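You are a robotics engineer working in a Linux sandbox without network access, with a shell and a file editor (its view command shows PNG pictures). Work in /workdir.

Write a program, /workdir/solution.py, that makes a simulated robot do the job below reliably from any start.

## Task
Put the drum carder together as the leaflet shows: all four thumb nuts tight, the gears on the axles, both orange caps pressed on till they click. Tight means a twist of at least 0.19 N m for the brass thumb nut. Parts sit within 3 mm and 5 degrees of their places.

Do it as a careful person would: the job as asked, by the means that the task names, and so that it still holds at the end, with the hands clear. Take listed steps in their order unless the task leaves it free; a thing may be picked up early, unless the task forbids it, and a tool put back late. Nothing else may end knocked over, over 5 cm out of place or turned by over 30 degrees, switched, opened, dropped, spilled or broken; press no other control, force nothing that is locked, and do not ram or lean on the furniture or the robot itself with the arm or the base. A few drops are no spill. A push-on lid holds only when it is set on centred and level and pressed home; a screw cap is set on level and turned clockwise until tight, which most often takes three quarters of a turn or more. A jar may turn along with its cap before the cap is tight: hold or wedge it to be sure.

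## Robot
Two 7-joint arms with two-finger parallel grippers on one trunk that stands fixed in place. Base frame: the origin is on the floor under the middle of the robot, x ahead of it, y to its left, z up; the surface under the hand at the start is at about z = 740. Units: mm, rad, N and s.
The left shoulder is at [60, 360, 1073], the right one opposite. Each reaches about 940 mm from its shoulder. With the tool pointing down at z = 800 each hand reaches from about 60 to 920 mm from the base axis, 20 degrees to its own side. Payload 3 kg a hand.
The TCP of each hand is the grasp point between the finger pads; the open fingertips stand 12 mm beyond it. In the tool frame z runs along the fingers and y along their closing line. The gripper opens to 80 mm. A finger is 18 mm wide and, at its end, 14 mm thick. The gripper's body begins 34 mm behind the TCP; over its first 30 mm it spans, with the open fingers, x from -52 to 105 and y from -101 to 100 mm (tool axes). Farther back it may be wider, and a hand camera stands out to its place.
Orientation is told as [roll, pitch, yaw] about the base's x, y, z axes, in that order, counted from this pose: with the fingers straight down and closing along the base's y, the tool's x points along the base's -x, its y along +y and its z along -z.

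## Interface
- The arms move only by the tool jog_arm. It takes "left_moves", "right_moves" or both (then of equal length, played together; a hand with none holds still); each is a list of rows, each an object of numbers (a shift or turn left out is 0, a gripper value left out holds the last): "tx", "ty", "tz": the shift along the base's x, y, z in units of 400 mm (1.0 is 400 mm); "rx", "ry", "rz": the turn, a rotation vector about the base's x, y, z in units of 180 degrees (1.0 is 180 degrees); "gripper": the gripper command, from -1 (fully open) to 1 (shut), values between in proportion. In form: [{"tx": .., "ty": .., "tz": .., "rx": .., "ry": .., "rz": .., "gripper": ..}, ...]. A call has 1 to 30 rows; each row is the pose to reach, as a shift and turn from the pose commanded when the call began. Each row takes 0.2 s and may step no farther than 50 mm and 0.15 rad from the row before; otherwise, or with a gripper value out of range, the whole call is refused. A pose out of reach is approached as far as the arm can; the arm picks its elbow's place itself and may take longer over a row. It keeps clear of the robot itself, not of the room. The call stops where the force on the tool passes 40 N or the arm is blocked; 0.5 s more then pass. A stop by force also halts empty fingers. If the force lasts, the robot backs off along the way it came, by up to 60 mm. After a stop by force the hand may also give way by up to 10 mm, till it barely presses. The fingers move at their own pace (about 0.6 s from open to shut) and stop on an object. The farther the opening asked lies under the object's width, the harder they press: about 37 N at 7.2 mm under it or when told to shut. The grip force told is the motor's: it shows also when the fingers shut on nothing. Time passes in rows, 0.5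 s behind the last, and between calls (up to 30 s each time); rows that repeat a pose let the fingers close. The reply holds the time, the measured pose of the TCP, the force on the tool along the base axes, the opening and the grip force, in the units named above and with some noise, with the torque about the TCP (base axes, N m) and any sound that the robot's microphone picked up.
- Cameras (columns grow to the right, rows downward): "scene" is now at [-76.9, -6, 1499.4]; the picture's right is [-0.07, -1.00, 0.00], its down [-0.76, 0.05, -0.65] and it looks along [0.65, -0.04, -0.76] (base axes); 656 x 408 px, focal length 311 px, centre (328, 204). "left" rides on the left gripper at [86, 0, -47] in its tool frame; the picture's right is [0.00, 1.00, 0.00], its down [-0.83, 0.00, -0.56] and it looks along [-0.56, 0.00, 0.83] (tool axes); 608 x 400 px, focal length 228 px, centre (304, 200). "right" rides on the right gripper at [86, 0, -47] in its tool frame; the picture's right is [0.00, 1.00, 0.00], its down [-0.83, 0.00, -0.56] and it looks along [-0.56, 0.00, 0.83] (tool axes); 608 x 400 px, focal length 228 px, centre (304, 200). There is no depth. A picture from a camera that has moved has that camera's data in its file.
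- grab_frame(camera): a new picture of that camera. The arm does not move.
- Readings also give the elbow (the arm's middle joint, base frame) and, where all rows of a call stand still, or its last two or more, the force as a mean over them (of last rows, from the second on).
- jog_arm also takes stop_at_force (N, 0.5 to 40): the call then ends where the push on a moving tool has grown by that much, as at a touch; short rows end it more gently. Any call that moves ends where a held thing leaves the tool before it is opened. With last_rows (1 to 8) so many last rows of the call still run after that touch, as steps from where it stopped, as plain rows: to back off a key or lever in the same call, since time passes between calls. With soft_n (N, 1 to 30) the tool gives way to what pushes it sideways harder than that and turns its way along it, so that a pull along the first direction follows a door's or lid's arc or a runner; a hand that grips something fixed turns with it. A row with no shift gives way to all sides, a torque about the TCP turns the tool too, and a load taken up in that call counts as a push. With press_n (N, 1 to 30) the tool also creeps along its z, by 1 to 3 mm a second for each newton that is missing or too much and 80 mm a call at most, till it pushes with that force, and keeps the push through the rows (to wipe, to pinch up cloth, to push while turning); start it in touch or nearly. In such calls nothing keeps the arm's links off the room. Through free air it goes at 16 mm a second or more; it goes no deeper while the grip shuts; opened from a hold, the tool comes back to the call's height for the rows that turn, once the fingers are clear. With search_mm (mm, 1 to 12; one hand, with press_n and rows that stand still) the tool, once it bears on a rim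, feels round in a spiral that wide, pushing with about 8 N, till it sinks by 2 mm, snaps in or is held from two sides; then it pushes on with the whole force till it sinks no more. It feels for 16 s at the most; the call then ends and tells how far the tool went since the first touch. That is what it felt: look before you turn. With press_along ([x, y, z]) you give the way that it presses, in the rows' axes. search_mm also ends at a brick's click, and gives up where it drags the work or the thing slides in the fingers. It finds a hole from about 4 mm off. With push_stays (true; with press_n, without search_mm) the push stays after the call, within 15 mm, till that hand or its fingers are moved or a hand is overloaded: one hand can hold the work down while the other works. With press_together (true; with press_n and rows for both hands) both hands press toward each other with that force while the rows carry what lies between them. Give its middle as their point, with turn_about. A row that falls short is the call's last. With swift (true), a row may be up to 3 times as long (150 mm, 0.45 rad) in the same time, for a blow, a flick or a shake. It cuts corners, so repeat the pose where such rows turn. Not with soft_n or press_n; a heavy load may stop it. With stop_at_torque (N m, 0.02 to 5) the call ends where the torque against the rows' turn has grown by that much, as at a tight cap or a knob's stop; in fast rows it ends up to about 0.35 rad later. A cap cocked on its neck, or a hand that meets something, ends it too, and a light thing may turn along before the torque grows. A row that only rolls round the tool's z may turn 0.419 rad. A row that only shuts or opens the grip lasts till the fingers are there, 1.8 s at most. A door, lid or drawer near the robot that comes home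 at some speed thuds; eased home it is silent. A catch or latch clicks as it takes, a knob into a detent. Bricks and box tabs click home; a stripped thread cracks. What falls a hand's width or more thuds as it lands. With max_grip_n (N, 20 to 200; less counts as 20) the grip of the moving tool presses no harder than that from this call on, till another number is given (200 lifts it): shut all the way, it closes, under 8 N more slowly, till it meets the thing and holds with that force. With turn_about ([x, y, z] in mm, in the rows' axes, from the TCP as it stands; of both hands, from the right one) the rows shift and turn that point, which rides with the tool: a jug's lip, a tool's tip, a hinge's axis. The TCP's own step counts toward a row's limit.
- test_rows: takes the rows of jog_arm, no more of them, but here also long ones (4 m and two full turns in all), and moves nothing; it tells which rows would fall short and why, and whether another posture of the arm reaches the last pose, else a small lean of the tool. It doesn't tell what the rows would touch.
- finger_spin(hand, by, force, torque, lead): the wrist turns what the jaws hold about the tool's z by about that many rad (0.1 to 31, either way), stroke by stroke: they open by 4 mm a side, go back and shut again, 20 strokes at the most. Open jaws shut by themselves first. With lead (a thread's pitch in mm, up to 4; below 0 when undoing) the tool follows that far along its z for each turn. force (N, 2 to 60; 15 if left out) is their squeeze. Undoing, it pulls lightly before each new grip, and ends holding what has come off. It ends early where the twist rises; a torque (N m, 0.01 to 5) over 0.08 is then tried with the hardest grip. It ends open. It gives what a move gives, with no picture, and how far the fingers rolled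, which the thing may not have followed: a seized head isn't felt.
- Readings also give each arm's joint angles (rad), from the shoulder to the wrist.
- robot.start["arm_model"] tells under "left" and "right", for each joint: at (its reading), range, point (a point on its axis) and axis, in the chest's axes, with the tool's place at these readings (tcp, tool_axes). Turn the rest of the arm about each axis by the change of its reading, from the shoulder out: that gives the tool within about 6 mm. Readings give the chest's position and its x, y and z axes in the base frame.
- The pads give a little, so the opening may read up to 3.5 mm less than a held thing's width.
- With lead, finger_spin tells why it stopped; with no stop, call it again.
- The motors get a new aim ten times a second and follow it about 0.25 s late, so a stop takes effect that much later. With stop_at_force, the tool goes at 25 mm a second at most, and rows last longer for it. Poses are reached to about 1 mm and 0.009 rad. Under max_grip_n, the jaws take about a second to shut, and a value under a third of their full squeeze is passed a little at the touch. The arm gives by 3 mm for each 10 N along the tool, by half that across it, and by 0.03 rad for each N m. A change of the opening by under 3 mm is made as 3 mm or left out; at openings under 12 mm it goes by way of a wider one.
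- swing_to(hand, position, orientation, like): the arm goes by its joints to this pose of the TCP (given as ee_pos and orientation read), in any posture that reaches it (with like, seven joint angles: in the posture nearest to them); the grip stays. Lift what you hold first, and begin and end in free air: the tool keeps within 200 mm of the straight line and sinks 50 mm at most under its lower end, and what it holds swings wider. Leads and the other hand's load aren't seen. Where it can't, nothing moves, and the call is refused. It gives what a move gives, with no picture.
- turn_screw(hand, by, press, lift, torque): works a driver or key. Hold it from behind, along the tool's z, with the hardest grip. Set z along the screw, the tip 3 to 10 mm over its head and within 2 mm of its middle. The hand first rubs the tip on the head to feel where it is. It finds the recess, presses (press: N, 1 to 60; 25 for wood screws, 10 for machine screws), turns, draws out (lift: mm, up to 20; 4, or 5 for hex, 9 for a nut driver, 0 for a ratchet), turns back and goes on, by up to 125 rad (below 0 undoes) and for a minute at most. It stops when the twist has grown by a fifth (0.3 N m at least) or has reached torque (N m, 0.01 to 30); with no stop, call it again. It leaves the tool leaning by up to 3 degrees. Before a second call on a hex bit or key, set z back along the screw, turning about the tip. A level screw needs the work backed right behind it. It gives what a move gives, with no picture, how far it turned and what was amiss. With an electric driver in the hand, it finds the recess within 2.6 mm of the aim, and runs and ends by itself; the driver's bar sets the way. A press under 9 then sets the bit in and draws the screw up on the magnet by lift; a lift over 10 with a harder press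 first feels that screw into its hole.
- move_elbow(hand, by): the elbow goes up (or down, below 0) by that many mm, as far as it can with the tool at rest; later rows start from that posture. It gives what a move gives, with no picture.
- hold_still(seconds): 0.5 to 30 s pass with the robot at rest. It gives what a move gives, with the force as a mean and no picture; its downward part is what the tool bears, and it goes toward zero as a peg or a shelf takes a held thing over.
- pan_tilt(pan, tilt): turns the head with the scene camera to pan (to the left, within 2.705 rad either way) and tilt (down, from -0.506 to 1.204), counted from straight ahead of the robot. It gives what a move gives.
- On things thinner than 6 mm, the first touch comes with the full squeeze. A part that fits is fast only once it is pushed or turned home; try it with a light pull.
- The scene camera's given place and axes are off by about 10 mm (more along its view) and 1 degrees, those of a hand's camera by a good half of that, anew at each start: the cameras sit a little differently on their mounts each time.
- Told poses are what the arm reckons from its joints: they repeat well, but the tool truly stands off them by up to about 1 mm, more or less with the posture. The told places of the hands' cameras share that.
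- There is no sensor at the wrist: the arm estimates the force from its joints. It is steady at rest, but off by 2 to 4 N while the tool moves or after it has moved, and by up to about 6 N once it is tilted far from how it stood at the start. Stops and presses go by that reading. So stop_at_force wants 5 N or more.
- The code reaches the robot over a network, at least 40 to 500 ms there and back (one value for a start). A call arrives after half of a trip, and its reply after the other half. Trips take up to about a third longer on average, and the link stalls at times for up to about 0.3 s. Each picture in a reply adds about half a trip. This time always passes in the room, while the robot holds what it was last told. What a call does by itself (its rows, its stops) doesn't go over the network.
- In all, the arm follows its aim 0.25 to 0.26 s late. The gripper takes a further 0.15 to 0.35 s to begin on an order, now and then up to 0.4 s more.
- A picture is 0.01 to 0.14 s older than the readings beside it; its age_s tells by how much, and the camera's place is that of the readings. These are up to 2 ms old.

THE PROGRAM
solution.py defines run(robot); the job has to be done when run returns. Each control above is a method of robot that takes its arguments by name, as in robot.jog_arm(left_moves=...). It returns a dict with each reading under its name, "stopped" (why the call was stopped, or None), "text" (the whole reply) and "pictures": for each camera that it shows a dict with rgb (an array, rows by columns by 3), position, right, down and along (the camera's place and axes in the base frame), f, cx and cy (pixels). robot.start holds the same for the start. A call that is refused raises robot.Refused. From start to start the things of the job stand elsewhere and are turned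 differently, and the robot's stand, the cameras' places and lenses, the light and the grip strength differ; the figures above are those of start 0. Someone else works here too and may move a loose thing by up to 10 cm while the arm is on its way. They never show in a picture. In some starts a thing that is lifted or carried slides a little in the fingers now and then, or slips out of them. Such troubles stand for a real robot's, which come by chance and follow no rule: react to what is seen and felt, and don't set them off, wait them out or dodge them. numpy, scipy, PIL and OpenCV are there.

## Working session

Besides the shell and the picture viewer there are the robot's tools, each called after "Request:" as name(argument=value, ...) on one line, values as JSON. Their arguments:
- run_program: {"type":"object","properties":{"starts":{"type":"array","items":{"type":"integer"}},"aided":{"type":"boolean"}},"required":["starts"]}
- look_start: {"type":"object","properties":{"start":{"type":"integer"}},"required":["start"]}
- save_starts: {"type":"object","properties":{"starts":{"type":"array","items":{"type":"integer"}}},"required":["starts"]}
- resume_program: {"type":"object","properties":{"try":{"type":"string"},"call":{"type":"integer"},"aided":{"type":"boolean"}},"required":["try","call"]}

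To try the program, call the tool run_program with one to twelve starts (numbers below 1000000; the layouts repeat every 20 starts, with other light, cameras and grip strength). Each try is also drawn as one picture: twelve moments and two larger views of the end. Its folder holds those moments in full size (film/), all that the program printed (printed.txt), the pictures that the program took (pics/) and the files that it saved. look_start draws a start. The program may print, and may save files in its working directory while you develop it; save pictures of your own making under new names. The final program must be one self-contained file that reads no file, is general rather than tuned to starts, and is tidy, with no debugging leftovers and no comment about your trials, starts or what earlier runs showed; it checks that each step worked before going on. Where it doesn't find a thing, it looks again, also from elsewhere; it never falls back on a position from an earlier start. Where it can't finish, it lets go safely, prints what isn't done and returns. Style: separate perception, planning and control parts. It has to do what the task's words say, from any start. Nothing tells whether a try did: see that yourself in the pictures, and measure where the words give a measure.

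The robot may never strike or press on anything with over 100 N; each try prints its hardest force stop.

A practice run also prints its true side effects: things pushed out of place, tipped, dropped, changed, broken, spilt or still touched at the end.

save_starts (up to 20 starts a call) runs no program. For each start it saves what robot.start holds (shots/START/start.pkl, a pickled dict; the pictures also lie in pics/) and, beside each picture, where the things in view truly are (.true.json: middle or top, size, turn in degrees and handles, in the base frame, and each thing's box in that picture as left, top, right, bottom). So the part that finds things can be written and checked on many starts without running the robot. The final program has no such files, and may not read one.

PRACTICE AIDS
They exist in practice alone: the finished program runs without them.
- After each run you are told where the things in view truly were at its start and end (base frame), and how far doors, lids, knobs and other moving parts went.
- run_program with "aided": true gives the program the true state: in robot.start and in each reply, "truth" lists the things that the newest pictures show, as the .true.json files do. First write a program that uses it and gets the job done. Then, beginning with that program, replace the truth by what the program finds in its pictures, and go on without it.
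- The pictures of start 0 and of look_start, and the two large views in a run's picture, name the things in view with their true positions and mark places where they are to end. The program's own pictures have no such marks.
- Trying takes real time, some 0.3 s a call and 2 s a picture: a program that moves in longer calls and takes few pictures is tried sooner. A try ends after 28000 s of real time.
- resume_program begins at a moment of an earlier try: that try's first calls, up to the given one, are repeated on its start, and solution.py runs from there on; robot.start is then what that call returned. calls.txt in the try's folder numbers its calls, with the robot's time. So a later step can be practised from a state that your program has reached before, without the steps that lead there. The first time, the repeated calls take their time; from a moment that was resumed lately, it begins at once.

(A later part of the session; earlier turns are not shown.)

```bash
cd /workdir/dev && cat src/e_scene.py hooks.py x1.py plan_test.py
```

```text
# =====================================================================================
# Perception: what stands where
# =====================================================================================

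TABLE_Z = 740.0
WORK_AREA = np.array([[220.0, -520.0], [900.0, 560.0]])
SURE, CERTAIN = 0.5, 0.68


@dataclass(eq=False)
class Part:
    kind: Kind
    pose: np.ndarray = None     # in the base frame; None while it is lost or held
    seat: tuple = None          # its place in the carder, once it is on
    last_seen: np.ndarray = None


def squared(T):
    """The pose with the axis that stands most nearly upright set quite upright."""
    k = np.argmax(np.abs(T[2, :3]))
    return aligned(T, np.eye(3)[k], np.sign(T[2, k]) * EZ)


def nearest_views(views, shape, T, most=8):
    points = apply(T, shape.points[thinned(len(shape.points), 40)])
    showing = [view for view in views if view.shows(points).mean() > 0.2]
    return sorted(showing, key=lambda view: np.linalg.norm(view.eye - points.mean(0)))[:most]


def unlike(kind, matches, most):
    """The poses of the best matches, leaving out each that is like a better one."""
    chosen = []
    for _, T in sorted(matches, key=lambda match: -match[0]):
        if len(chosen) < most and not any(kind.alike(T, other) for other in chosen):
            chosen.append(T)
    return chosen


class Scene:
    """The board, the carder as far as it is built, and the loose parts."""

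    def __init__(self):
        self.board, self.base, self.assembly = None, Part(BASE), BASE.shape
        self.parts = [Part(kind) for kind in STEPS for _ in kind.seats]

    @property
    def carder(self):
        return self.base.pose

    @property
    def mounted(self):
        return [part for part in self.parts if part.seat]

    def loose(self, kind):
        return [part for part in self.parts if part.kind is kind and not part.seat]

    def free_seats(self, kind):
        return [seat for seat in kind.seats if not any(part.kind is kind and part.seat == seat for part in self.parts)]

    def mount(self, part, seat):
        part.seat = seat
        part.pose = self.carder @ shift(*seat)
        self.assembly = Shape.joined([(BASE.shape, np.zeros(3))] + [(p.kind.shape, np.array(p.seat)) for p in self.mounted])

    def half_on(self, part):
        """The free seat on which a loose part has made a start and how far out it stands, or None."""
        kind = part.kind
        for seat in self.free_seats(kind) if part.pose is not None and not part.seat else ():
            out = (apply(inverse(self.carder), part.pose[:3, 3]) - seat) @ kind.way
            there = self.carder @ pose(seat + out * np.array(kind.way))
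            if -4 < out < kind.entry - 2 and any(kind.alike(there @ T, part.pose, 4, 10) for T in [np.eye(4), *kind.turns]):
                return seat, out
        return None

    def move_carder(self, T):
        for part in [part for part in self.parts if part.seat or self.half_on(part)]:
            part.pose = T @ inverse(self.carder) @ part.pose
        self.base.pose = T

    def fixtures(self):
        return [(BOARD, self.board), (TABLE, self.board), (LEAFLET, self.board @ LEAFLET_ON_BOARD), (RACKS, self.board)]

    def things(self, *without):
        """Shapes and poses of the parts. To leave out the base is to leave out the whole carder."""
        without = list(without) + (self.mounted if self.base in without else [])
        return [(p.kind.shape, p.pose) for p in [self.base] + self.parts if p.pose is not None and p not in without]

    def screens(self, *without):
        """All that can hide a thing from a camera."""
        return self.things(*without) + self.fixtures()

    def floating(self, part, T):
        """How far a part at this pose is from all that could bear it."""
        return min(shape.distance(apply(inverse(P) @ T, part.kind.shape.points)).min() for shape, P in self.screens(part))

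    def ground_under(self, shape, T):
        """The height of the board if the shape lies wholly over it, else that of the table."""
        over_board = BOARD.distance(apply(inverse(self.board) @ T, shape.points) * [1, 1, 0] - EZ) < 0
        return self.board[2, 3] - (0 if over_board.all() else BOARD_THICKNESS)

    def on_even_ground(self, shape, T):
        """Whether there is no rack and no edge of the board under the shape."""
        points = apply(inverse(self.board) @ T, shape.points) * [1, 1, 0]
        over_board = BOARD.distance(points - EZ) < 0
        return over_board.all() == over_board.any() and RACKS.distance(points + EZ).min() > 0

    def rate(self, shape, fit, views, others):
        """How far a fit can be trusted: right ones come near 1, wrong ones stay under SURE."""
        if fit.count < 25:
            return 0.0
        return fit.score * min(1.0, 0.4 + 1.2 * colour_match(shape, fit.pose, views, others))

    def settle(self, part, start, views, slack=(6, 6, 3, 12, 12, 10)):
        """The pose near start at which a loose part fits the pictures best, and its rating."""
        shape, others = part.kind.shape, self.screens(part)
        views = nearest_views(views, shape, start)
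        fit = fit_edges(shape, start, views, self.things(part), slack, (6, 4, 2))
        level = squared(fit.pose)
        if gap(level, fit.pose)[1] < (12 if self.on_even_ground(shape, fit.pose) and part.kind.leanings else 4):
            fit = fit_edges(shape, level, views, others, (3, 3, 1, 0.1, 0.1, 5), (3, 2))
        return fit.pose, self.rate(shape, fit, views, others) - 0.03 * np.clip(self.floating(part, fit.pose) - 3, 0, 5)

    def volume(self, part, shape, views, area, heights):
        return Volume(views, np.r_[area[0] - shape.radius, min(heights)], np.r_[area[1] + shape.radius, max(heights)],
                      {solid.colour for solid in shape.solids} - {None}, self.things(part))

    def guesses(self, part, shape, rests, views, area, most):
        """Likely poses of a shape in an area, out of the given poses of rest."""
        volume = self.volume(part, shape, views, area, np.concatenate([apply(rest, shape.points)[:, 2] for rest in rests]))
        return unlike(part.kind, [match for rest in rests for match in volume.matches(shape, rest, most)], most)

    def likely_poses(self, part, views, area, most):
        """Poses in which a part may lie flat on the table or the board, in a rack or in a seat."""
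        kind, top = part.kind, self.board[2, 3]
        rests = [moved(rest, EZ * ground) for rest in kind.resting_poses() for ground in (top - BOARD_THICKNESS, top)]
        rests += [pose(EZ * (top + rack[2, 3])) for rack in kind.racks[:1]]
        seats = [self.carder @ shift(*seat) for seat in self.free_seats(kind) if self.mounted]
        return self.guesses(part, kind.shape, rests, views, area, most) + seats

    def odd_poses(self, part, views, area):
        """Poses in which a part may lie tilted, or on top of other things."""
        shape, ground = part.kind.shape, self.board[2, 3] - BOARD_THICKNESS
        matches = self.volume(part, shape, views, area, (ground, ground + 150)).tumbles(shape, ground)
        flips = [shift(*shape.centre) @ flip @ shift(*-shape.centre) for flip in HALF_TURNS]
        poses = [(-k, T @ flip) for k, T in enumerate(unlike(part.kind, matches, 8)) for flip in [np.eye(4)] + flips]
        return unlike(part.kind, poses, 24)

    def search(self, parts, views, area=WORK_AREA, least=SURE, thorough=False):
        """Looks for lost parts of one kind all over an area. Sets the poses of those that are found."""
        first, kind, lost = parts[0], parts[0].kind, list(parts)
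        fits = [self.settle(first, T, views) for T in self.likely_poses(first, views, area, 6 + 6 * len(parts))]
        if thorough:
            fits += [self.settle(first, T, views) for T in self.odd_poses(first, views, area)]
        for T, rating in sorted(fits, key=lambda fit: -fit[1]):
            centre = apply(T, kind.shape.centre)
            if lost and rating > least and all(shape.distance(apply(inverse(P), centre)) > 2 for shape, P in self.things()):
                lost.pop().pose = kind.nearest(T, self.board)
        return not lost

    def find_board(self, views):
        """Finds the board by way of a part in its rack, and confirms it by the board's own outline."""
        for kind in (GUARD, BASE, LARGE_DRUM, WHITE_GEAR):
            part, rack = Part(kind), kind.racks[0]
            rest = shift(z=TABLE_Z + BOARD_THICKNESS + rack[2, 3])
            for guess in self.guesses(part, kind.shape, [rest], views, WORK_AREA, 3):
                anchor = fit_edges(kind.shape, guess, views, slack=(6, 6, 6, 0.1, 0.1, 10), reaches=(6, 4, 2))
                fit = fit_edges(BOARD, anchor.pose @ inverse(rack), views, slack=(8, 8, 2, 0.02, 0.02, 2), reaches=(10, 6, 3, 2))
                if anchor.score > SURE and fit.score > SURE:
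                    self.board = fit.pose
                    return True
        return False

    def take_stock(self, views):
        """Finds the parts that are still lost, in their racks or elsewhere. Returns whether all are known."""
        kinds = {kind: [p for p in [self.base] + self.parts if p.kind is kind and p.pose is None] for kind in [BASE] + STEPS}
        racked = [(part, self.board @ rack) for kind, parts in kinds.items() for part, rack in zip(parts, kind.racks)
                  if len(parts) == len(kind.racks)]
        for part, T in racked:
            part.pose = T
        for part, T in racked:
            found, rating = self.settle(part, T, views, (3, 3, 1, 0.1, 0.1, 2))
            part.pose = found if rating > SURE else None
        lost = [[part for part in parts if part.pose is None] for parts in kinds.values()]
        return all([self.search(parts, views) for parts in lost if parts])

    def follow_carder(self, views):
        """Measures the carder's pose anew, and searches about if it was moved. Returns whether it is known."""
        others = self.screens(self.base)

        def best_fit(starts):
            levelled = [shift(*T[:2, 3], self.board[2, 3] + BASE.racks[0][2, 3]) @ turn(EZ, heading(T[:3, 0])) for T in starts]
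            return max((fit_edges(self.assembly, T, views, others, (6, 6, 1, 0.1, 0.1, 4), (6, 3, 2)) for T in levelled),
                       key=lambda fit: fit.score * (fit.count > 100))

        fit = best_fit([self.carder])
        if fit.score < CERTAIN:
            area = self.carder[:2, 3] + np.array([[-130], [130]])
            fit = best_fit([fit.pose] + self.guesses(self.base, self.assembly, [shift(z=self.carder[2, 3])], views, area, 5))
        if fit.score > SURE and fit.count > 100:
            self.move_carder(fit.pose)
        return fit.score > SURE and fit.count > 100

    def axle_shift(self, seat, views):
        """How far beside a seat the tip of its axle lies, as a drum has some play in its bearings."""
        axle = np.array([seat[0], 0, AXLE_Z])
        parts = [part for part in self.mounted if part.seat[::2] == seat[::2]]
        shape = Shape.joined([(part.kind.shape, part.seat - axle) for part in parts])
        fit = fit_edges(shape, self.carder @ pose(axle), views, self.screens(*parts), (0.7, 1.5, 0.3, 0.05, 0.01, 0.7),
                        (3, 2), axes=self.carder[:3, :3])
        return apply(inverse(self.carder) @ fit.pose, AXLE_TIP * EY)[0] - seat[0] if fit.score > SURE else 0.0

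    def trace(self, part, starts, views):
        """The pose, near one of the starts on the way to its seat, at which a part fits best, and its rating."""
        shape, way, others = part.kind.shape, np.abs(part.kind.way), self.screens(part)
        slack = np.r_[1.2 + 3 * way, 1.5 + 20 * way * (part.kind is BLACK_GEAR)]
        fits = [fit_edges(shape, T, views, others, slack, (4, 3, 2), axes=self.carder[:3, :3]) for T in starts]
        return max(((fit.pose, self.rate(shape, fit, views, others)) for fit in fits), key=lambda found: found[1])

    def follow(self, part, views):
        """Measures a loose part's pose anew, and searches about if it was moved. Returns whether it is known."""
        before = part.pose
        found, rating = self.trace(part, [before], views) if self.half_on(part) else self.settle(part, before, views)
        part.pose, part.last_seen = None, before[:3, 3]
        if rating < CERTAIN:
            self.search([part], views, before[:2, 3] + np.array([[-130], [130]]), max(SURE, rating + 0.08))
        if part.pose is not None or rating > SURE:
            part.pose = part.kind.nearest(found if part.pose is None else part.pose, before)
        return part.pose is not None


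def seen_in_hand(shape, starts, views):
    """The best fit of a held shape, in the tool frame. It can slide and pivot between the pads only."""
    views = [view.from_hand() for view in views]
    return max((fit_edges(shape, T, views, slack=(4, 0.05, 4, 0.05, 5, 0.05), reaches=(8, 4, 2)) for T in starts),
               key=lambda fit: fit.score * (fit.count >= 15 * len(views)))


def slide_in_hand(kind, expected, earlier, views):
    """How a held part has slid since an earlier picture, as a motion in the tool frame, or None if it has not."""
    shape = kind.shape
    then, now = seen_in_hand(shape, [expected], [earlier]), seen_in_hand(shape, [expected], views)
    if now.score < max(SURE, then.score - 0.15):
        slides = [*itertools.product((-6, 0, 6), (-6, 0, 6, 12), (-20, -10, 0, 10, 20)),
                  *itertools.product((0,), (0, 6), range(-85, 90, 10))]
        starts = [shift(x, 0, z) @ turn(EY, degrees) @ then.pose for x, z, degrees in slides]
        now = seen_in_hand(shape, [now.pose, seen_in_hand(shape, starts, views[-1:]).pose], views)
    again = seen_in_hand(shape, [now.pose], [earlier])
    before = again.pose if again.score > then.score - 0.05 else then.pose
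    after, view = kind.nearest(now.pose, before), earlier.from_hand()
    (pixels, depth), (new_pixels, _) = (view.project(apply(T, shape.points)) for T in (before, after))
    shifted = np.linalg.norm(new_pixels - pixels, axis=1)[view.contains(pixels, depth)]
    return after @ inverse(before) if now.score > SURE and len(shifted) and np.median(shifted) > 1.8 else None


# ---------------- development hooks (not part of the final program)
import os, pickle, time, traceback
np.set_printoptions(precision=1, suppress=True, linewidth=200)
_LOG = open('log.txt', 'a'); _J = {}; _VIEWS = []
def log(*a):
    j = _J.get('job'); _LOG.write(f"{j.skills.link.state['time'] if j else 0:7.1f} #{_J.get('calls', 0):<4d} " + ' '.join(map(str, a)) + '\n'); _LOG.flush()
def _tw(A, B):
    t = twist_between(A, B); return np.r_[t[:3], np.degrees(t[3:])]
def _rel(F, T): return _tw(np.eye(4), inverse(F) @ T)
def _td(T, F):
    l, y = lean_and_yaw(inverse(F) @ T); return f"{np.round((inverse(F) @ T)[:3, 3]).astype(int)} y{y:.0f} l{np.degrees(l[:2]).round().astype(int)}"
def _wrap(owner, name, before=None, after=None):
    f = getattr(owner, name) if not isinstance(owner, dict) else owner[name]
    def g(*a, **k):
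        t = time.process_time(); memo = before(*a, **k) if before else None
        try: r = f(*a, **k)
        except Setback as e:
            if not getattr(e, 'told', 0): e.told = 1; log('!! SETBACK in', name, ':', str(e)[:200])
            raise
        if after: after(r, memo, time.process_time() - t, *a, **k)
        return r
    if isinstance(owner, dict): owner[name] = g
    else: setattr(owner, name, g)
def _act(r, m, t, link, control, **k):
    _J['calls'] = _J.get('calls', 0) + 1; st = link.state
    heard = re.search(r'heard:.*', st['text'])
    if heard: log('   HEARD', heard[0][:100])
    if st['stopped'] and not re.search('changed by as much as was asked', st['stopped']): log('   stopped:', st['stopped'][:260])
    if control != 'jog_arm': log('   ', control, st.get('fingers rolled'), st.get(k.get('hand', 'left') + '_torque'), st.get(k.get('hand', 'left') + '_ee_pos'), st.get(k.get('hand', 'left') + '_width'))
    for s in ('left', 'right'):
        if np.linalg.norm(st[s + '_force']) > 12 and not _J.get('quiet'): log('   force', s, st[s + '_force'])
_wrap(Link, 'act', after=_act)
def _look(v, m, t, arm):
    _J['calls'] = _J.get('calls', 0) + 1; v.name = len(_VIEWS)
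    _VIEWS.append(dict(side=arm.side, told=v.told, width=v.width, err=arm.camera.error, call=_J['calls'], time=arm.link.state['time'], load=arm.load and (arm.load.part.kind.name, arm.load.pose), scene=_scene_data()))
    pickle.dump(_VIEWS[-1], open('views.pkl', 'ab'))
_wrap(Arm, 'look', after=_look)
def _moved(r, m, t, arm, *poses, **k):
    d = gap(poses[-1], arm.tool)
    if not r and 'press_n' not in k and (d[0] > 4 or d[1] > 2) and not _J.get('quiet'): log('   off by', np.array(d), arm.side, np.array(arm.reading('joint angles')).round(2).tolist(), np.round(arm.reach.posture(poses[-1]), 2).tolist())
_wrap(Arm, 'move', after=_moved)
_wrap(Arm, 'go'); _wrap(Skills, 'travel'); _wrap(Skills, 'put_on'); _wrap(Skills, 'take'); _wrap(Job, 'advance'); _wrap(Job, 'relay'); _wrap(Skills, 'size_up')
def _scene_data():
    sc = _J['job'].scene
    return dict(board=sc.board, base=sc.base.pose, parts=[(p.pose, p.seat, p.last_seen) for p in sc.parts])
def _checkpoint():
    j = _J['job']; A = j.skills.arms
    if any(a.load for a in A.values()): return
    os.makedirs('/workdir/dev/ckpt', exist_ok=True); st = j.skills.link.state
    key = '%.1f_%.0f' % (st['time'], st['left_ee_pos'][0] + st['right_ee_pos'][1])
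    pickle.dump(dict(scene=_scene_data(), calls=_J.get('calls', 0), arms={s: (a.aim, a.camera.error, a.easy_posture) for s, a in A.items()}, model=_J['model']), open(f'/workdir/dev/ckpt/{key}.pkl', 'wb'))
def _plan(job, plan, lifted=True):
    sc = job.scene; g = plan.put.goal
    log('PLAN', plan.pick.part.kind.name, plan.side, 'pick', _td(plan.pick.pose @ plan.hold.tool, sc.board), 'o%.0f' % plan.pick.opening, '| put', _td(g.pose() @ plan.hold.tool, g.frame), 'short', plan.put.short, 'bs', plan.put.backstop, 'seat' if g.seat else 'SPARE', '' if lifted else 'HOME')
_wrap(Job, 'carry_out', before=_plan)
_wrap(Job, 'advance', before=lambda job, kind: (_checkpoint(), log('==', kind.name)))
_wrap(Job, 'find_again', before=lambda job, part: log('FIND AGAIN', part.kind.name, part.last_seen), after=lambda r, m, t, job, part: log('  found', _rel(job.scene.board, part.pose), 'cpu %.0f' % t))
_wrap(Job, 'screw_down', before=lambda job, part, seat: log('SCREW', seat))
_wrap(Planner, 'transfer', after=lambda r, m, t, *a, **k: (t > 8 or not r) and a[1] and log('  planner cpu %.0f' % t, bool(r)))
_wrap(Planner, 'placing', after=lambda r, m, t, pl, side, part, hold, goals: goals and log('  placing', r and (_td(r.goal.pose() @ hold.tool, r.goal.frame), r.short, r.goal.seat)))
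_wrap(Scene, 'take_stock', after=lambda r, m, t, sc, v: log('stock', r, 'cpu %.0f' % t, _tw(np.eye(4), sc.board), [p.kind.name for p in sc.parts if p.pose is None]))
_wrap(globals(), 'calibrate', after=lambda r, m, t, c, v: log('calibrate', r, c.error[:3], np.degrees(c.error[3:]), 'cpu %.0f' % t))
def _rating(r, m, t, sc, *a): _J['rating'] = r[1]
_wrap(Scene, 'settle', after=_rating); _wrap(Scene, 'trace', after=_rating)
_wrap(Scene, 'trace', after=lambda r, m, t, sc, part, starts, v: log('   trace', len(starts), 'r%.2f' % r[1], _rel(sc.carder, r[0]), 'v', v[-1].name))
_wrap(Scene, 'search', after=lambda r, m, t, sc, parts, v, *a: log('   search', parts[0].kind.name, r, 'cpu %.0f' % t))
_wrap(Scene, 'follow', before=lambda sc, p, v: p.pose, after=lambda r, m, t, sc, p, v: log('   follow', r and _tw(m, p.pose), 'r%.2f' % _J['rating'], 'v', v[-1].name))
def _fit(r, m, t, shape, *a, **k):
    if _J.get('job') and shape is _J['job'].scene.assembly: _J['cscore'] = max(_J.get('cscore', 0), r.score)
_wrap(globals(), 'fit_edges', after=_fit)
def _fc(sc, v): _J['cscore'] = 0; return sc.carder
_wrap(Scene, 'follow_carder', before=_fc, after=lambda r, m, t, sc, v: log('   carder', r, _rel(m, sc.carder)[[0, 1, 2, 5]], 's%.2f' % _J['cscore'], 'v', v[-1].name, 'cpu %.0f' % t if t > 3 else ''))
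_wrap(Scene, 'axle_shift', after=lambda r, *a: log('   axle shift %.1f' % r))
_wrap(Scene, 'mount', after=lambda r, m, t, sc, p, seat: log('MOUNTED', p.kind.name, seat))
_wrap(globals(), 'seen_in_hand', after=lambda r, m, t, shape, starts, v: log('   in hand', _tw(starts[0], r.pose)[[0, 2, 4]], 's%.2f' % r.score, r.count, len(starts), 'v', v[-1].name))
_wrap(Skills, 'check_grip', before=lambda sk, arm, part, hold, planned: log('   grip', arm.width, 'err', _tw(planned, inverse(arm.tool) @ part.pose)))
def _where(arm, tag):
    g = _J.get('goal')
    if g and arm.load: log('  ', tag, _rel(g.frame @ pose(g.place[:3, 3]), arm.tool @ arm.load.pose @ pose(rotation=g.place[:3, :3].T)), 'F', arm.force)
_wrap(Skills, 'put_on', before=lambda sk, arm, put: _J.update(goal=put.goal), after=lambda *a: _J.update(goal=None))
_wrap(Skills, 'line_up', after=lambda r, m, t, sk, arm, g: _where(arm, 'lined up'))
_wrap(Arm, 'feel_in', before=lambda arm, *a: _where(arm, 'CAUGHT'), after=lambda r, m, t, arm, *a: _where(arm, 'felt'))
_wrap(Skills, 'let_go', before=lambda sk, arm: _where(arm, 'letting go'))
def _snap(sk, arm, g): _J['quiet'] = _J['push'] = 1
_wrap(Skills, 'snap_on', before=_snap, after=lambda *a: _J.update(quiet=0, push=0))
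_wrap(Arm, 'move', after=lambda r, m, t, arm, *a, **k: _J.get('push') and _where(arm, 'push'))
_run, _init, _bearings = run, Job.__init__, Job.get_bearings
def _job_init(job, robot):
    st = robot.start; state = None
    if st['time'] > 0:
        def _off(f):
            t, p = map(float, f[:-4].split('_')); return abs(t - st['time']) + abs(p - st['left_ee_pos'][0] - st['right_ee_pos'][1])
        state = pickle.load(open('/workdir/dev/ckpt/' + min(os.listdir('/workdir/dev/ckpt'), key=_off), 'rb'))
        st.setdefault('arm_model', state['model']); st['arm_model'] = state['model']
    _init(job, robot); _J.update(job=job, model=st['arm_model'])
    if state:
        sc, d = job.scene, state['scene']; sc.board, sc.base.pose = d['board'], d['base']; _J['calls'] = state['calls']
        for p, (T, seat, last) in zip(sc.parts, d['parts']):
            p.pose, p.last_seen = T, last
            if seat: sc.mount(p, seat)
        for s, a in job.skills.arms.items(): a.aim, a.camera.error, a.easy_posture = state['arms'][s]
        job.get_bearings = lambda: None
Job.__init__ = _job_init
def run(robot):
    try: _run(robot)
    except Exception: log(traceback.format_exc()); print(traceback.format_exc()[-400:])
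    log('END')
def _x(job):
    sk=job.skills; sc=job.scene; L=sk.link
    def st(arm,tag): log(tag, _rel(sc.carder,arm.tool)[:3], 'yaw %.1f'%lean_and_yaw(arm.tool)[1], 'J',np.array(arm.reading('joint angles')).round(2).tolist(),'T',arm.reading('torque'),'F',arm.force,'w',arm.width)
    def txt(): log('TEXT', ' | '.join(l for l in L.state['text'].splitlines() if not re.match(r'(left|right)_|chest|head|time',l))[:700])
    part=[p for p in sc.loose(NUT) if sc.half_on(p)][0]; seat,out=sc.half_on(part)
    side,tool=job.planner.spinning(seat); arm=sk.take_over(side); b=sk.arms[other(side)]
    # out of reach
    sk.fly(b,downward((560,b.aim[1,3],1120)))
    a0=b.aim; far=moved(a0,[330,0,0]); L.act('jog_arm',**{b.side+'_moves':as_rows(a0,paced(a0,[far],45)+[far])}); log('far',far[:3,3],b.tool[:3,3]); txt()
    L.act('jog_arm',**{b.side+'_moves':as_rows(a0,paced(a0,[moved(a0,[-200,0,0])],45))}); log('back 200',b.tool[:3,3]); txt()
    b.aim=b.tool; sk.park(b)
    local = inverse(sc.carder) @ tool
    views = sk.look_about(arm, tool, SPIN_OPENING) + sk.look_from(arm, [raised(tool, STAND_OFF)], SPIN_OPENING)
    sk.find_carder(views); tool=sc.carder@local
    arm.go(raised(tool, STAND_OFF - 10), raised(tool, max(0.0, out - 1)), step=5, stop_at_force=10); st(arm,'down')
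    L.act('finger_spin',hand=side,by=6,lead=1,torque=0.3,force=30); st(arm,'spun 6'); txt()
    def back(z):
        arm.aim=arm.tool; T=raised(tool,z); arm.move(*arm.reach.sweep(arm.aim,T),width=SPIN_OPENING); st(arm,'back')
    back(out-2)
    # own strokes
    for k in range(22):
        z=max(0,out-2-k*2.4/6.28); a=raised(tool,z)@turn(EZ,-69); e=raised(tool,max(0,z-0.38))@turn(EZ,69)
        rows=paced(arm.aim,[a],45,0.4); L.act('jog_arm',**{side+'_moves':as_rows(arm.aim,rows+[a],33)+as_rows(arm.aim,[a],0)},max_grip_n=20) if k==0 else L.act('jog_arm',**{side+'_moves':as_rows(arm.aim,[arm.aim],33)+as_rows(arm.aim,rows+[a],33)+as_rows(arm.aim,[a],0)})
        arm.aim=a; t0=arm.reading('torque')[2]; f0=arm.force
        s=L.act('jog_arm',**{side+'_moves':as_rows(a,paced(a,[e],45,0.3))},stop_at_torque=0.2); arm.aim=arm.tool if s else e
        log('stroke',k,'turned %.0f'%gap(a,arm.tool)[1],t0,arm.reading('torque')[2],f0,arm.force,arm.width,arm.reading('grasp_force'))
        if s: txt(); break
    for lim in (0.3,0.3,0.4):
        arm.grip(33); st(arm,'open'); a=tool@turn(EZ,-20); arm.move(*arm.reach.sweep(arm.aim,a)); arm.move(a,width=0,max_grip_n=200); st(arm,'shut')
        e=a@turn(EZ,40); s=L.act('jog_arm',**{side+'_moves':as_rows(a,paced(a,[e],45,0.03))},stop_at_torque=lim); arm.aim=arm.tool if s else e; st(arm,'turned %.1f'%gap(a,arm.tool)[1]); txt()
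    arm.grip(38); back(0)
    L.act('finger_spin',hand=side,by=3,lead=1,torque=0.3,force=30); st(arm,'spun'); txt(); back(0)
    sk.withdraw(arm); sk.inspect(arm, part, Goal(sc.carder, shift(*seat), NUT.entry, seat=seat))
Job.assemble=_x
exec(open('dev/tools.py').read())
import time
def relay(pl,sc,parts,tag):
    t=time.time()
    for q in parts:
        P=pl.transfer([q],pl.spare_goals(q))
        if P:
            print(f'  {tag} {q.kind.name:12s}',P.side[0],'tilt %.0f'%angle(q.pose[:3,2],EZ),'pick',tdesc(P.pick.pose@P.hold.tool,sc.board),'o%.0f'%P.pick.opening,'| put',tdesc(P.put.goal.pose()@P.hold.tool,sc.board),round(time.time()-t,1))
            q.pose=P.put.goal.pose(); return q
    print('  NONE',tag,parts[0].kind.name)
for s in map(int,sys.argv[1:]):
    sc=true_scene(s); pl=Planner(sc,reaches_of(s)); print('start',s,sc.board[:2,3])
    for q in sc.loose(NUT):
        if pl.hemmed_in(q): relay(pl,sc,[q],'early')
    for kind in STEPS:
        for _ in kind.seats:
            t=time.time(); parts=sc.loose(kind)
            flat=[p for p in parts if kind.racks or angle(p.pose[:3,2],EZ)<6]
            P=pl.transfer(flat,pl.seat_goals(kind))
            if P is None:
                q=relay(pl,sc,parts,'relay')
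                if q: P=pl.transfer([q],pl.seat_goals(kind))
            if P is None: print(' ',kind.name,'NONE',round(time.time()-t,1)); part,seat=parts[0],sc.free_seats(kind)[0]
            else:
                part,seat=P.pick.part,P.put.goal.seat
                print(f'  {kind.name:12s}',P.side[0],'pick',tdesc(P.pick.pose@P.hold.tool,sc.board),'o%.0f'%P.pick.opening,'| put',tdesc(P.put.goal.pose()@P.hold.tool,sc.carder),'short',P.put.short,'bs',P.put.backstop,'gc %.1f'%P.put.goal.cost,round(time.time()-t,1))
            if kind is NUT:
                part.pose=sc.carder@shift(*seat)@shift(z=7); f=pl.spinning(seat); print('     spin',f and (f[0],tdesc(f[1],sc.carder)) or 'NONE')
            if kind is WHITE_GEAR and P:
                part.pose=P.put.goal.pose(P.put.short); P=pl.transfer([part],[pl.home_goal(part,*sc.half_on(part))],lifted=False); print('     home',P and (P.side,tdesc(P.put.goal.pose()@P.hold.tool,sc.carder)) or 'NONE')
            sc.mount(part,seat)
    sys.stdout.flush()
```

```bash
cd /workdir/dev && cat ed.py build.sh lg.sh && sed -n 1,110p src/c_edges.py
```

```text
import sys
def edit(path, *pairs):
    s=open('/workdir/dev/'+path).read()
    for a,b in zip(pairs[::2],pairs[1::2]):
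        if isinstance(a,tuple):   # (start, end): replace from start up to (not including) end
            assert s.count(a[0])==1,('start',s.count(a[0]),a[0]); i=s.index(a[0]); j=len(s) if a[1] is None else s.index(a[1],i+1); s=s[:i]+b+s[j:]
        else:
            assert s.count(a)==1,(s.count(a),a); s=s.replace(a,b)
    open('/workdir/dev/'+path,'w').write(s)
cat /workdir/dev/src/*.py /workdir/dev/hooks.py ${1:-/dev/null} > /workdir/solution.py && python -c "import ast;ast.parse(open('/workdir/solution.py').read())"
#!/bin/sh
# compact log view: lg.sh run from to [extra grep -v pattern]
sed -n "${2:-1},${3:-9999}p" runs/$1/log.txt | grep -v -E "carder True|stopped in row . \((left|right) hand\): it sank${4:+|$4}" | sed -e 's/np.float64//g' -e 's/  */ /g' -e 's/\[ /[/g' -e 's/ \]/]/g' | cut -c1-${W:-150}


# =====================================================================================
# Perception: cameras
# =====================================================================================

CAMERA_MOUNT = shift(86, 0, -47) @ turn(EZ, 90) @ turn(EX, -34.2)
PALM_FACE = Shape([Box((-21, 21), (-101, 101), (-36, -34))], grain=300.0)


def slipped(error):
    return twisted(np.eye(4), error)


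class Camera:
    """How a camera truly sits, as a shift and turn from its told place, in its own axes."""

    def __init__(self):
        self.error = np.zeros(6)

    @property
    def error(self):
        return self._error

    @error.setter
    def error(self, error):
        self._error, self.slip = error, slipped(error)


class View:
    """One picture, with the place of its camera and of the hand that carries it."""

    def __init__(self, picture, camera, width=80.0):
        self.rgb = np.asarray(picture["rgb"], np.uint8)
        self.told = pose(picture["position"], nearest_rotation(
            np.column_stack([picture["right"], picture["down"], picture["along"]])))
        self.f, self.centre = float(picture["f"]), np.array([picture["cx"], picture["cy"]]) - 0.5
        self.size = np.array(self.rgb.shape[1::-1])
        self.camera, self.tool, self.width = camera, self.told @ inverse(CAMERA_MOUNT), width
        self.carried, self.cache = [], {}

    def from_hand(self):
        """The same picture with the tool frame for its base frame."""
        view = copy.copy(self)
        view.told, view.tool, view.carried = CAMERA_MOUNT, np.eye(4), []
        return view

    def frame(self, error=None):
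        return self.told @ (self.camera.slip if error is None else slipped(error))

    @property
    def eye(self):
        return self.frame()[:3, 3]

    def project(self, points):
        """Pixels and depths of points in the base frame."""
        T = self.frame()
        local = (np.asarray(points, float) - T[:3, 3]) @ T[:3, :3]
        depth = local[..., 2]
        return self.centre + self.f * local[..., :2] / np.maximum(depth, 1.0)[..., None], depth

    def rays(self, pixels, error=None):
        flat = (np.asarray(pixels, float) - self.centre) / self.f
        return unit(np.concatenate([flat, np.ones_like(flat[..., :1])], -1) @ self.frame(error)[:3, :3].T)

    def at_height(self, pixels, z):
        rays = self.rays(pixels)
        return self.eye + rays * ((z - self.eye[2]) / np.minimum(rays[..., 2], -1e-3))[..., None]

    def contains(self, pixels, depth, margin=3):
        return (depth > 20) & ((pixels >= margin) & (pixels < self.size - 1 - margin)).all(-1)

    def remembered(self, name, make):
        if name not in self.cache:
            self.cache[name] = make()
        return self.cache[name]

    @property
    def tones(self):
        """Brightness and two colour differences, lightly smoothed, for finding edges."""
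        def make():
            root = np.sqrt(self.rgb.astype(np.float32) + 12)
            r, g, b = cv2.split(root * (10 / np.median(root)))
            return cv2.merge([cv2.GaussianBlur((r + g + b) / 3, (0, 0), 0.5),
                              cv2.GaussianBlur(r - g, (0, 0), 0.7), cv2.GaussianBlur((r + g) / 2 - b, (0, 0), 0.7) * 0.7])
        return self.remembered("tones", make)

    def covered(self, things):
        """True where the picture shows one of the things, given as pairs of shape and pose."""
        mask = np.zeros(self.rgb.shape[:2], np.uint8)
        for shape, T in things:
            for solid in shape.solids:
                pixels, depth = self.project(apply(T, solid.hull(300.0)))
                if depth.max() > 0 and np.abs(pixels).max() < 1e5:
                    cv2.fillConvexPoly(mask, cv2.convexHull(np.round(pixels).astype(np.int32)), 1)
        return cv2.dilate(mask, np.ones((7, 7), np.uint8)) > 0

    @property
    def own_hand(self):
        """True where the picture shows the fingers or the gripper's body."""
        hand = [finger_shape(round(self.width)), PALM_FACE]
        return self.remembered("hand", lambda: self.covered([] if self.tool is None else [(s, self.tool) for s in hand]))

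    def shows(self, points, others=()):
        """Which points lie in the picture, hidden neither by the hand nor by the others."""
        pixels, depth = self.project(points)
        shown = self.contains(pixels, depth)
        columns, rows = np.round(pixels[shown]).astype(int).T
        shown[shown] = ~self.own_hand[rows, columns]
        eye = self.eye
```

```bash
cd /workdir/dev && cat tools.py && grep -n "stroke\|shut\|turned\|open" ../runs/029*/log.txt | tail -32 | cut -c1-200
```

```text
import glob,json,pickle,os,sys
SRC=sorted(glob.glob('/workdir/dev/src/*.py'))
exec(compile(''.join(open(f).read() for f in SRC),'all','exec'),globals())
np.set_printoptions(precision=2,suppress=True,linewidth=170)
CAM0=pose((86,0,-47),nearest_rotation(np.array([[0,1,0],[-.8271,0,-.562],[-.562,0,.8271]]).T))
def old_views(run,herun='runs/005_start0'):
    he=pickle.load(open(herun+'/he.pkl','rb')); cams={}
    for c in ('left','right'): cams[c]=Camera(); cams[c].error=he[c,6]
    V={}
    for f in sorted(glob.glob(run+'/pics/*.png')):
        n,c=os.path.basename(f)[:-4].split('_')
        if c=='scene' or n=='000': continue
        d=json.load(open(f[:-4]+'.json')); d['rgb']=cv2.imread(f)[:,:,::-1].copy()
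        v=View(d,cams[c]); v.name=f'{n}{c[0]}'; V[int(n)]=v
    return V
def overlay(v,items,sc=3,pad=14,others=(),crop=True,size=None,flip=True):
    pts=[]
    for shape,T in items:
        rows=shape.edges(apply(inverse(T),v.eye)); P=apply(T,rows[:,:3]); k=v.shows(P+0.6*rows[:,6:9]@T[:3,:3].T,list(others)+[i for i in items if i[1] is not T]); pts.append(v.project(P[k])[0])
    a=np.vstack(pts) if pts else np.zeros((0,2))
    lo,hi=(np.maximum(a.min(0)-pad,0).astype(int),np.minimum(a.max(0)+pad,v.size).astype(int)) if crop and len(a) else (np.zeros(2,int),v.size)
    im=v.rgb[lo[1]:hi[1],lo[0]:hi[0]]
    if size: sc=min(size[0]/im.shape[1],size[1]/im.shape[0])
    im=cv2.resize(im,None,fx=sc,fy=sc,interpolation=cv2.INTER_CUBIC); im=(255*(im/255.)**0.8).astype(np.uint8)
    for k,p in enumerate(pts):
        for q in (p-lo+.5)*sc-.5: cv2.circle(im,tuple(np.round(q*8).astype(int)),int(8*min(1.2,0.4*sc)),[(0,255,255),(255,0,255),(255,255,0),(0,255,0)][k%4],-1,cv2.LINE_AA,3)
    if flip: im=im[::-1,::-1].copy()
    cv2.putText(im,str(getattr(v,'name','')),(3,12),0,.45,(255,255,0),1)
    return im
def sheet(ims,cols,out='/workdir/pics/a.png'):
    h=max(i.shape[0] for i in ims); w=max(i.shape[1] for i in ims); rows=(len(ims)+cols-1)//cols
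    S=np.zeros((rows*h,cols*w,3),np.uint8)
    for k,i in enumerate(ims): S[k//cols*h:k//cols*h+i.shape[0],k%cols*w:k%cols*w+i.shape[1]]=i
    cv2.imwrite(out,S[:,:,::-1])
def show(T):
    return f"{np.round(T[:3,3],2)} zyx {np.round(Rotation.from_matrix(T[:3,:3]).as_euler('ZYX',degrees=True),2)}"
def fit_dims(make,D,items,others=()):
    """items: list of (T, views). Gauss-Newton over poses and dimensions."""
    D=dict(D); keys=list(D); Ts=[T for T,_ in items]
    for it,reach in enumerate((4,3,2,2,2,2)):
        sh=make(D); J=[];r=[];w=[]
        for n,(_,views) in enumerate(items):
            T=Ts[n]=fit_edges(sh,Ts[n],views,others,reaches=(reach,)).pose
            for v in views:
                s=EdgeSearch(v,sh,T,others,reach)
                if not len(s.local): continue
                away,wt,ch=s.misfit(T,max(.7,reach*.35)); eye=apply(inverse(T),v.eye); Jd=np.zeros((len(away),len(keys)))
                from scipy.spatial import cKDTree
                for k,key in enumerate(keys):
                    e=make({**D,key:D[key]+0.01}).edges(eye)[:,:3]; d,i=cKDTree(e).query(s.local); dl=np.where((d<0.03)[:,None],e[i]-s.local,0)/0.01
                    Jd[:,k]=((dl@T[:3,:3].T)*ch[:,:3]).sum(1)
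                Jp=np.zeros((len(away),6*len(items))); Jp[:,6*n:6*n+6]=ch
                J.append(np.hstack([Jd,Jp])); r.append(away); w.append(wt)
        J=np.vstack(J);r=np.concatenate(r);w=np.concatenate(w)
        H=(J*w[:,None]).T@J+np.diag(np.r_[np.ones(len(keys))*.5,np.tile([.01,.01,.01,100,100,100],len(items))]); x=np.linalg.solve(H,(J*w[:,None]).T@r)
        for k,key in enumerate(keys): D[key]+=x[k]
        Ts=[twisted(T,x[len(keys)+6*n:][:6]) for n,T in enumerate(Ts)]
    sd=np.sqrt(np.diag(np.linalg.inv(H)))
    print('  '.join(f'{k}={D[k]:.2f}({sd[i]:.2f})' for i,k in enumerate(keys)),'score %.2f'%(w.mean()/.8))
    return D,Ts
K0=pose((640,-160,0))@turn(EZ,-108)
def exp_views(run):
    V=[]
    for f in sorted(glob.glob(run+'/v*.pkl')):
        d=pickle.load(open(f,'rb')); c=Camera(); c.error=d['err']; v=View(d['p'],c,d['tool'],d['width']); v.name=f"{len(V)}{d['hand'][0]}"; V.append(v)
    return V
def survey(s,cal=True):
    run=glob.glob(f'/workdir/runs/022_start{s}')[0]; cams={c:Camera() for c in ('left','right')}; V=[]
    for f in sorted(glob.glob(run+'/pics/*.png')):
        n,c=os.path.basename(f)[:-4].split('_')
        if c=='scene' or n=='000': continue
        d=json.load(open(f[:-4]+'.json')); d['rgb']=cv2.imread(f)[:,:,::-1].copy()
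        v=View(d,cams[c]); v.name=f'{s}:{len(V)}{c[0]}'; v.side=c; V.append(v)
    if cal:
        p=run+'/he2.pkl'
        if not os.path.exists(p):
            for c in cams: calibrate(cams[c],[v for v in V if v.side==c])
            pickle.dump({c:cams[c].error for c in cams},open(p,'wb'))
        for c,e in pickle.load(open(p,'rb')).items(): cams[c].error=e
    return V
import re
def truths(s):
    blk=open('/workdir/truths.txt').read().split('== ')[1+s%20].splitlines()[1:]; out=[]
    for l in blk:
        m=re.match(r'\s*(.*?) \[(.*?)\] \[(.*?)\] (\S+) (\S+)',l)
        if m: out.append((m[1],np.array(eval(m[2])),float(m[4]),float(m[5])))
    return out
def kit(s):
    w=[p for n,p,_,_ in truths(s) if 'white' in n][0]; return shift(*np.round((w-[440,-131,799])/50)*50)@K0
STARTS=[102,104,105,106,108,109,110,113,116,117]
def tw(A,B):
    t=twist_between(A,B); return np.r_[t[:3],np.degrees(t[3:])]
def kk(u,v,z,yaw=0): return shift(u,v,z)@turn(EZ,yaw)
SH=dict(base=base_shape(),wall0=wall_shape(),wall1=wall_shape(),rail0=rail_shape(),rail1=rail_shape(),guard=cross_bar_shape('red',Box((7,28),(-25,25),(-5,0),'red')),brush=cross_bar_shape('wood',Box((-14,-7),(-23,23),(-4,3),'black')),
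  large=drum_shape(40.1,'red'),small=drum_shape(14.1,'blue'),white=gear_shape(44.8,'white'),black=gear_shape(23.6,'black',crank_solids()),cap0=cap_shape(),cap1=cap_shape())
PK=dict(base=kk(-17.3,0,767.5),wall0=kk(-303.4,-8,781,90),wall1=kk(-257.4,-8,781,90),rail0=kk(-212.3,-8,761,90),rail1=kk(-172.2,-8,761,90),guard=kk(-222,-199,759),brush=kk(-154.2,-199,759),
  large=kk(194.7,36,797),small=kk(224.3,-148.2,777),white=kk(34.3,-198.5,799.3),black=kk(134.1,-198.8,799.2),cap0=kk(-250.8,-124.8,755.3),cap1=kk(-200.9,-125,755.3))
def reaches_of(s):
    st=pickle.load(open(f'/workdir/shots/{s%20}/start.pkl','rb')); chest=pose(st["chest position"], nearest_rotation(np.array(st["chest axes"]).T))
    return {c:Reach(st['arm_model'][c],chest) for c in ('left','right')}
def true_scene(s):
    sc=Scene(); K=kit(s); sc.board=K@shift(-36.5,-.5,747); sc.base.pose=sc.board@BASE.racks[0]
    for kind in STEPS:
        ps=[p for p in sc.parts if p.kind is kind]
        for p,r in zip(ps,kind.racks): p.pose=sc.board@r
        if not kind.racks:
            for p,(n,c,y,t) in zip(ps,[t for t in truths(s) if kind.name in t[0]]):
                if kind is CHUTE and t>30: R=turn(EZ,y)@turn(EY,t)
                else: R=turn(K[:3,0],t)@turn(EZ,y)
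                p.pose=shift(*c)@R@shift(*-kind.shape.centre)
    return sc
def tdesc(T,F):
    l,y=lean_and_yaw(inverse(F)@T); return f"{np.round((inverse(F)@T)[:3,3]).astype(int)} y{y:.0f} l{np.degrees(l[:2]).round().astype(int)}"
def run_views(run):
    """Views of a pipeline run, with .scene() to rebuild the believed scene."""
    run='/workdir/runs/'+run; V=[]; f=open(run+'/views.pkl','rb')
    while True:
        try: d=pickle.load(f)
        except EOFError: break
        V.append(d)
    PICS=sorted([p for p in glob.glob(run+'/pics/*.png') if not os.path.basename(p).startswith('000')],key=lambda p:int(os.path.basename(p).split('_')[0]))
    PICS=PICS[len(PICS)-len(V):]
    class Lazy:
        data=V
        def __len__(s): return len(V)
        @functools.lru_cache(None)
        def view(s,k):
            d=V[k]; p=PICS[k][:-4]
            j=json.load(open(p+'.json')); j['rgb']=cv2.imread(p+'.png')[:,:,::-1].copy()
            c=Camera(); c.error=next((e['err'] for e in V[k:] if e['side']==d['side'] and np.abs(e['err']).sum()>0),d['err'])
            v=View(j,c,d['width']); v.name=f"{k}{d['side'][0]}"
            if d['load']: v.carried=[(KINDS[d['load'][0]].shape, v.tool@d['load'][1])]
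            return v
        def __getitem__(s,k): return [s.view(i) for i in range(len(V))[k]] if isinstance(k,slice) else s.view(k)
        def scene(s,k):
            d=V[k]['scene']; sc=Scene(); sc.board,sc.base.pose=d['board'],d['base']
            for p,(T,seat,last) in zip(sc.parts,d['parts']):
                p.pose,p.last_seen=T,last
                if seat: sc.mount(p,seat)
            return sc
    return Lazy()
KINDS={k.name:k for k in STEPS+[BASE]}
def plain(v,sc=1):
    im=(255*(v.rgb/255.)**0.8).astype(np.uint8)[::-1,::-1].copy(); im=cv2.resize(im,None,fx=sc,fy=sc,interpolation=cv2.INTER_CUBIC); cv2.putText(im,str(v.name),(3,12),0,.45,(255,255,0),1); return im
18:  720.8 #481  TEXT fingers rolled: 6.004 | strokes: 3
20:  731.8 #484  stroke 0 turned 138 -0.26 -0.28 [-0.6  2.3 -0.2] [-2.5  4.6  0.7] 24.8 17.8
21:  737.9 #486  stroke 1 turned 138 -0.21 -0.28 [-0.4  1.2  1.4] [-3.6  2.1  1.9] 25.3 17.0
22:  745.1 #488  stroke 2 turned 138 -0.29 -0.13 [ 0.7  2.3 -0.4] [-3.   3.2  3.2] 24.7 17.5
23:  752.3 #490  stroke 3 turned 138 -0.14 -0.21 [-1.3  0.7  1.1] [-1.6  4.7  2.5] 25.0 18.2
24:  759.8 #492  stroke 4 turned 138 -0.2 -0.29 [-0.2  2.2 -0.7] [-1.6  3.8  2.1] 24.7 18.0
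25:  767.2 #494  stroke 5 turned 138 -0.27 -0.13 [-0.3  1.4  0.7] [-2.5  6.   3.8] 25.0 18.7
26:  774.5 #496  stroke 6 turned 138 -0.25 -0.35 [0.5 2.3 0.1] [-1.3  1.   3.7] 24.7 17.7
27:  780.9 #498  stroke 7 turned 138 -0.15 -0.15 [ 1.3 -0.2  0.5] [-5.4  5.   3.3] 25.2 18.1
28:  788.7 #500  stroke 8 turned 138 -0.3 -0.2 [-0.6  2.8  1.3] [-1.3  1.9  3.8] 24.7 18.1
29:  796.4 #502  stroke 9 turned 138 -0.3 -0.21 [1.6 1.8 1.8] [-4.8  3.1  2.2] 25.2 18.2
30:  803.2 #504  stroke 10 turned 138 -0.22 -0.24 [ 1.2  1.3 -1.1] [-2.1  4.2 -0.9] 25.2 17.2
31:  809.8 #506  stroke 11 turned 138 -0.17 -0.21 [ 0.5  1.1 -0.8] [-1.9  2.4  0.9] 24.8 16.8
32:  816.4 #508  stroke 12 turned 138 -0.05 -0.26 [-0.5  1.   0.3] [ 0.4  3.9 -0.3] 25.2 17.5
34:  822.7 #510  stroke 13 turned 40 -0.32 -0.22 [1.6 1.1 0.9] [-1.   1.8  0.6] 24.7 17.4
36:  823.9 #511  open [-76.2 -34.3 105.8] yaw 40.3 J [0.67, 0.74, -0.04, 1.49, 0.04, 0.92, 1.31] T [-0.14, 0.1, -0.25] F [-0.5  1.5  0.6] w 32.6
37:  826.6 #513  shut [-76.4 -34.5 105.5] yaw 31.5 J [0.65, 0.74, -0.02, 1.49, 0.02, 0.91, 1.18] T [-0.14, -0.02, -0.32] F [-2.   4.6  0.2] w 24.7
39:  829.4 #514  turned 7.6 [-76.3 -34.6 105.5] yaw 23.8 J [0.63, 0.74, 0.0, 1.5, -0.0, 0.91, 1.05] T [-0.29, 0.06, -0.28] F [-0.5  3.1  0.6] w 24.7
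41:  830.8 #515  open [-76.3 -34.6 105.5] yaw 24.1 J [0.63, 0.74, 0.0, 1.5, -0.0, 0.91, 1.06] T [-0.15, 0.05, -0.23] F [-0.3  2.7  0.2] w 32.6
42:  833.2 #517  shut [-76.4 -34.2 106. ] yaw 31.7 J [0.65, 0.74, -0.02, 1.49, 0.02, 0.91, 1.18] T [-0.12, -0.04, -0.17] F [-2.6  3.8 -1.1] w 24.1
44:  836.1 #518  turned 10.5 [-76.5 -34.3 106. ] yaw 21.0 J [0.62, 0.74, 0.01, 1.5, -0.01, 0.91, 1.01] T [-0.13, 0.13, -0.28] F [-0.3  2.4 -1.5] w 24.1
46:  837.3 #519  open [-76.5 -34.3 106. ] yaw 21.0 J [0.62, 0.74, 0.01, 1.5, -0.01, 0.91, 1.01] T [-0.17, 0.12, -0.21] F [-0.3  1.7 -1.6] w 33.2
47:  839.8 #521  shut [-76.3 -34.3 106. ] yaw 31.8 J [0.65, 0.74, -0.02, 1.49, 0.02, 0.91, 1.18] T [-0.29, -0.01, -0.22] F [-1.1  3.2 -1. ] w 24.7
49:  843.5 #522  turned 16.5 [-76.3 -34.6 106. ] yaw 15.0 J [0.61, 0.74, 0.03, 1.5, -0.03, 0.91, 0.92] T [-0.07, 0.05, -0.37] F [-0.7  2.4 -0.2] w 24.3
54:  855.7 #525  TEXT fingers rolled: 3.002 | strokes: 2
```

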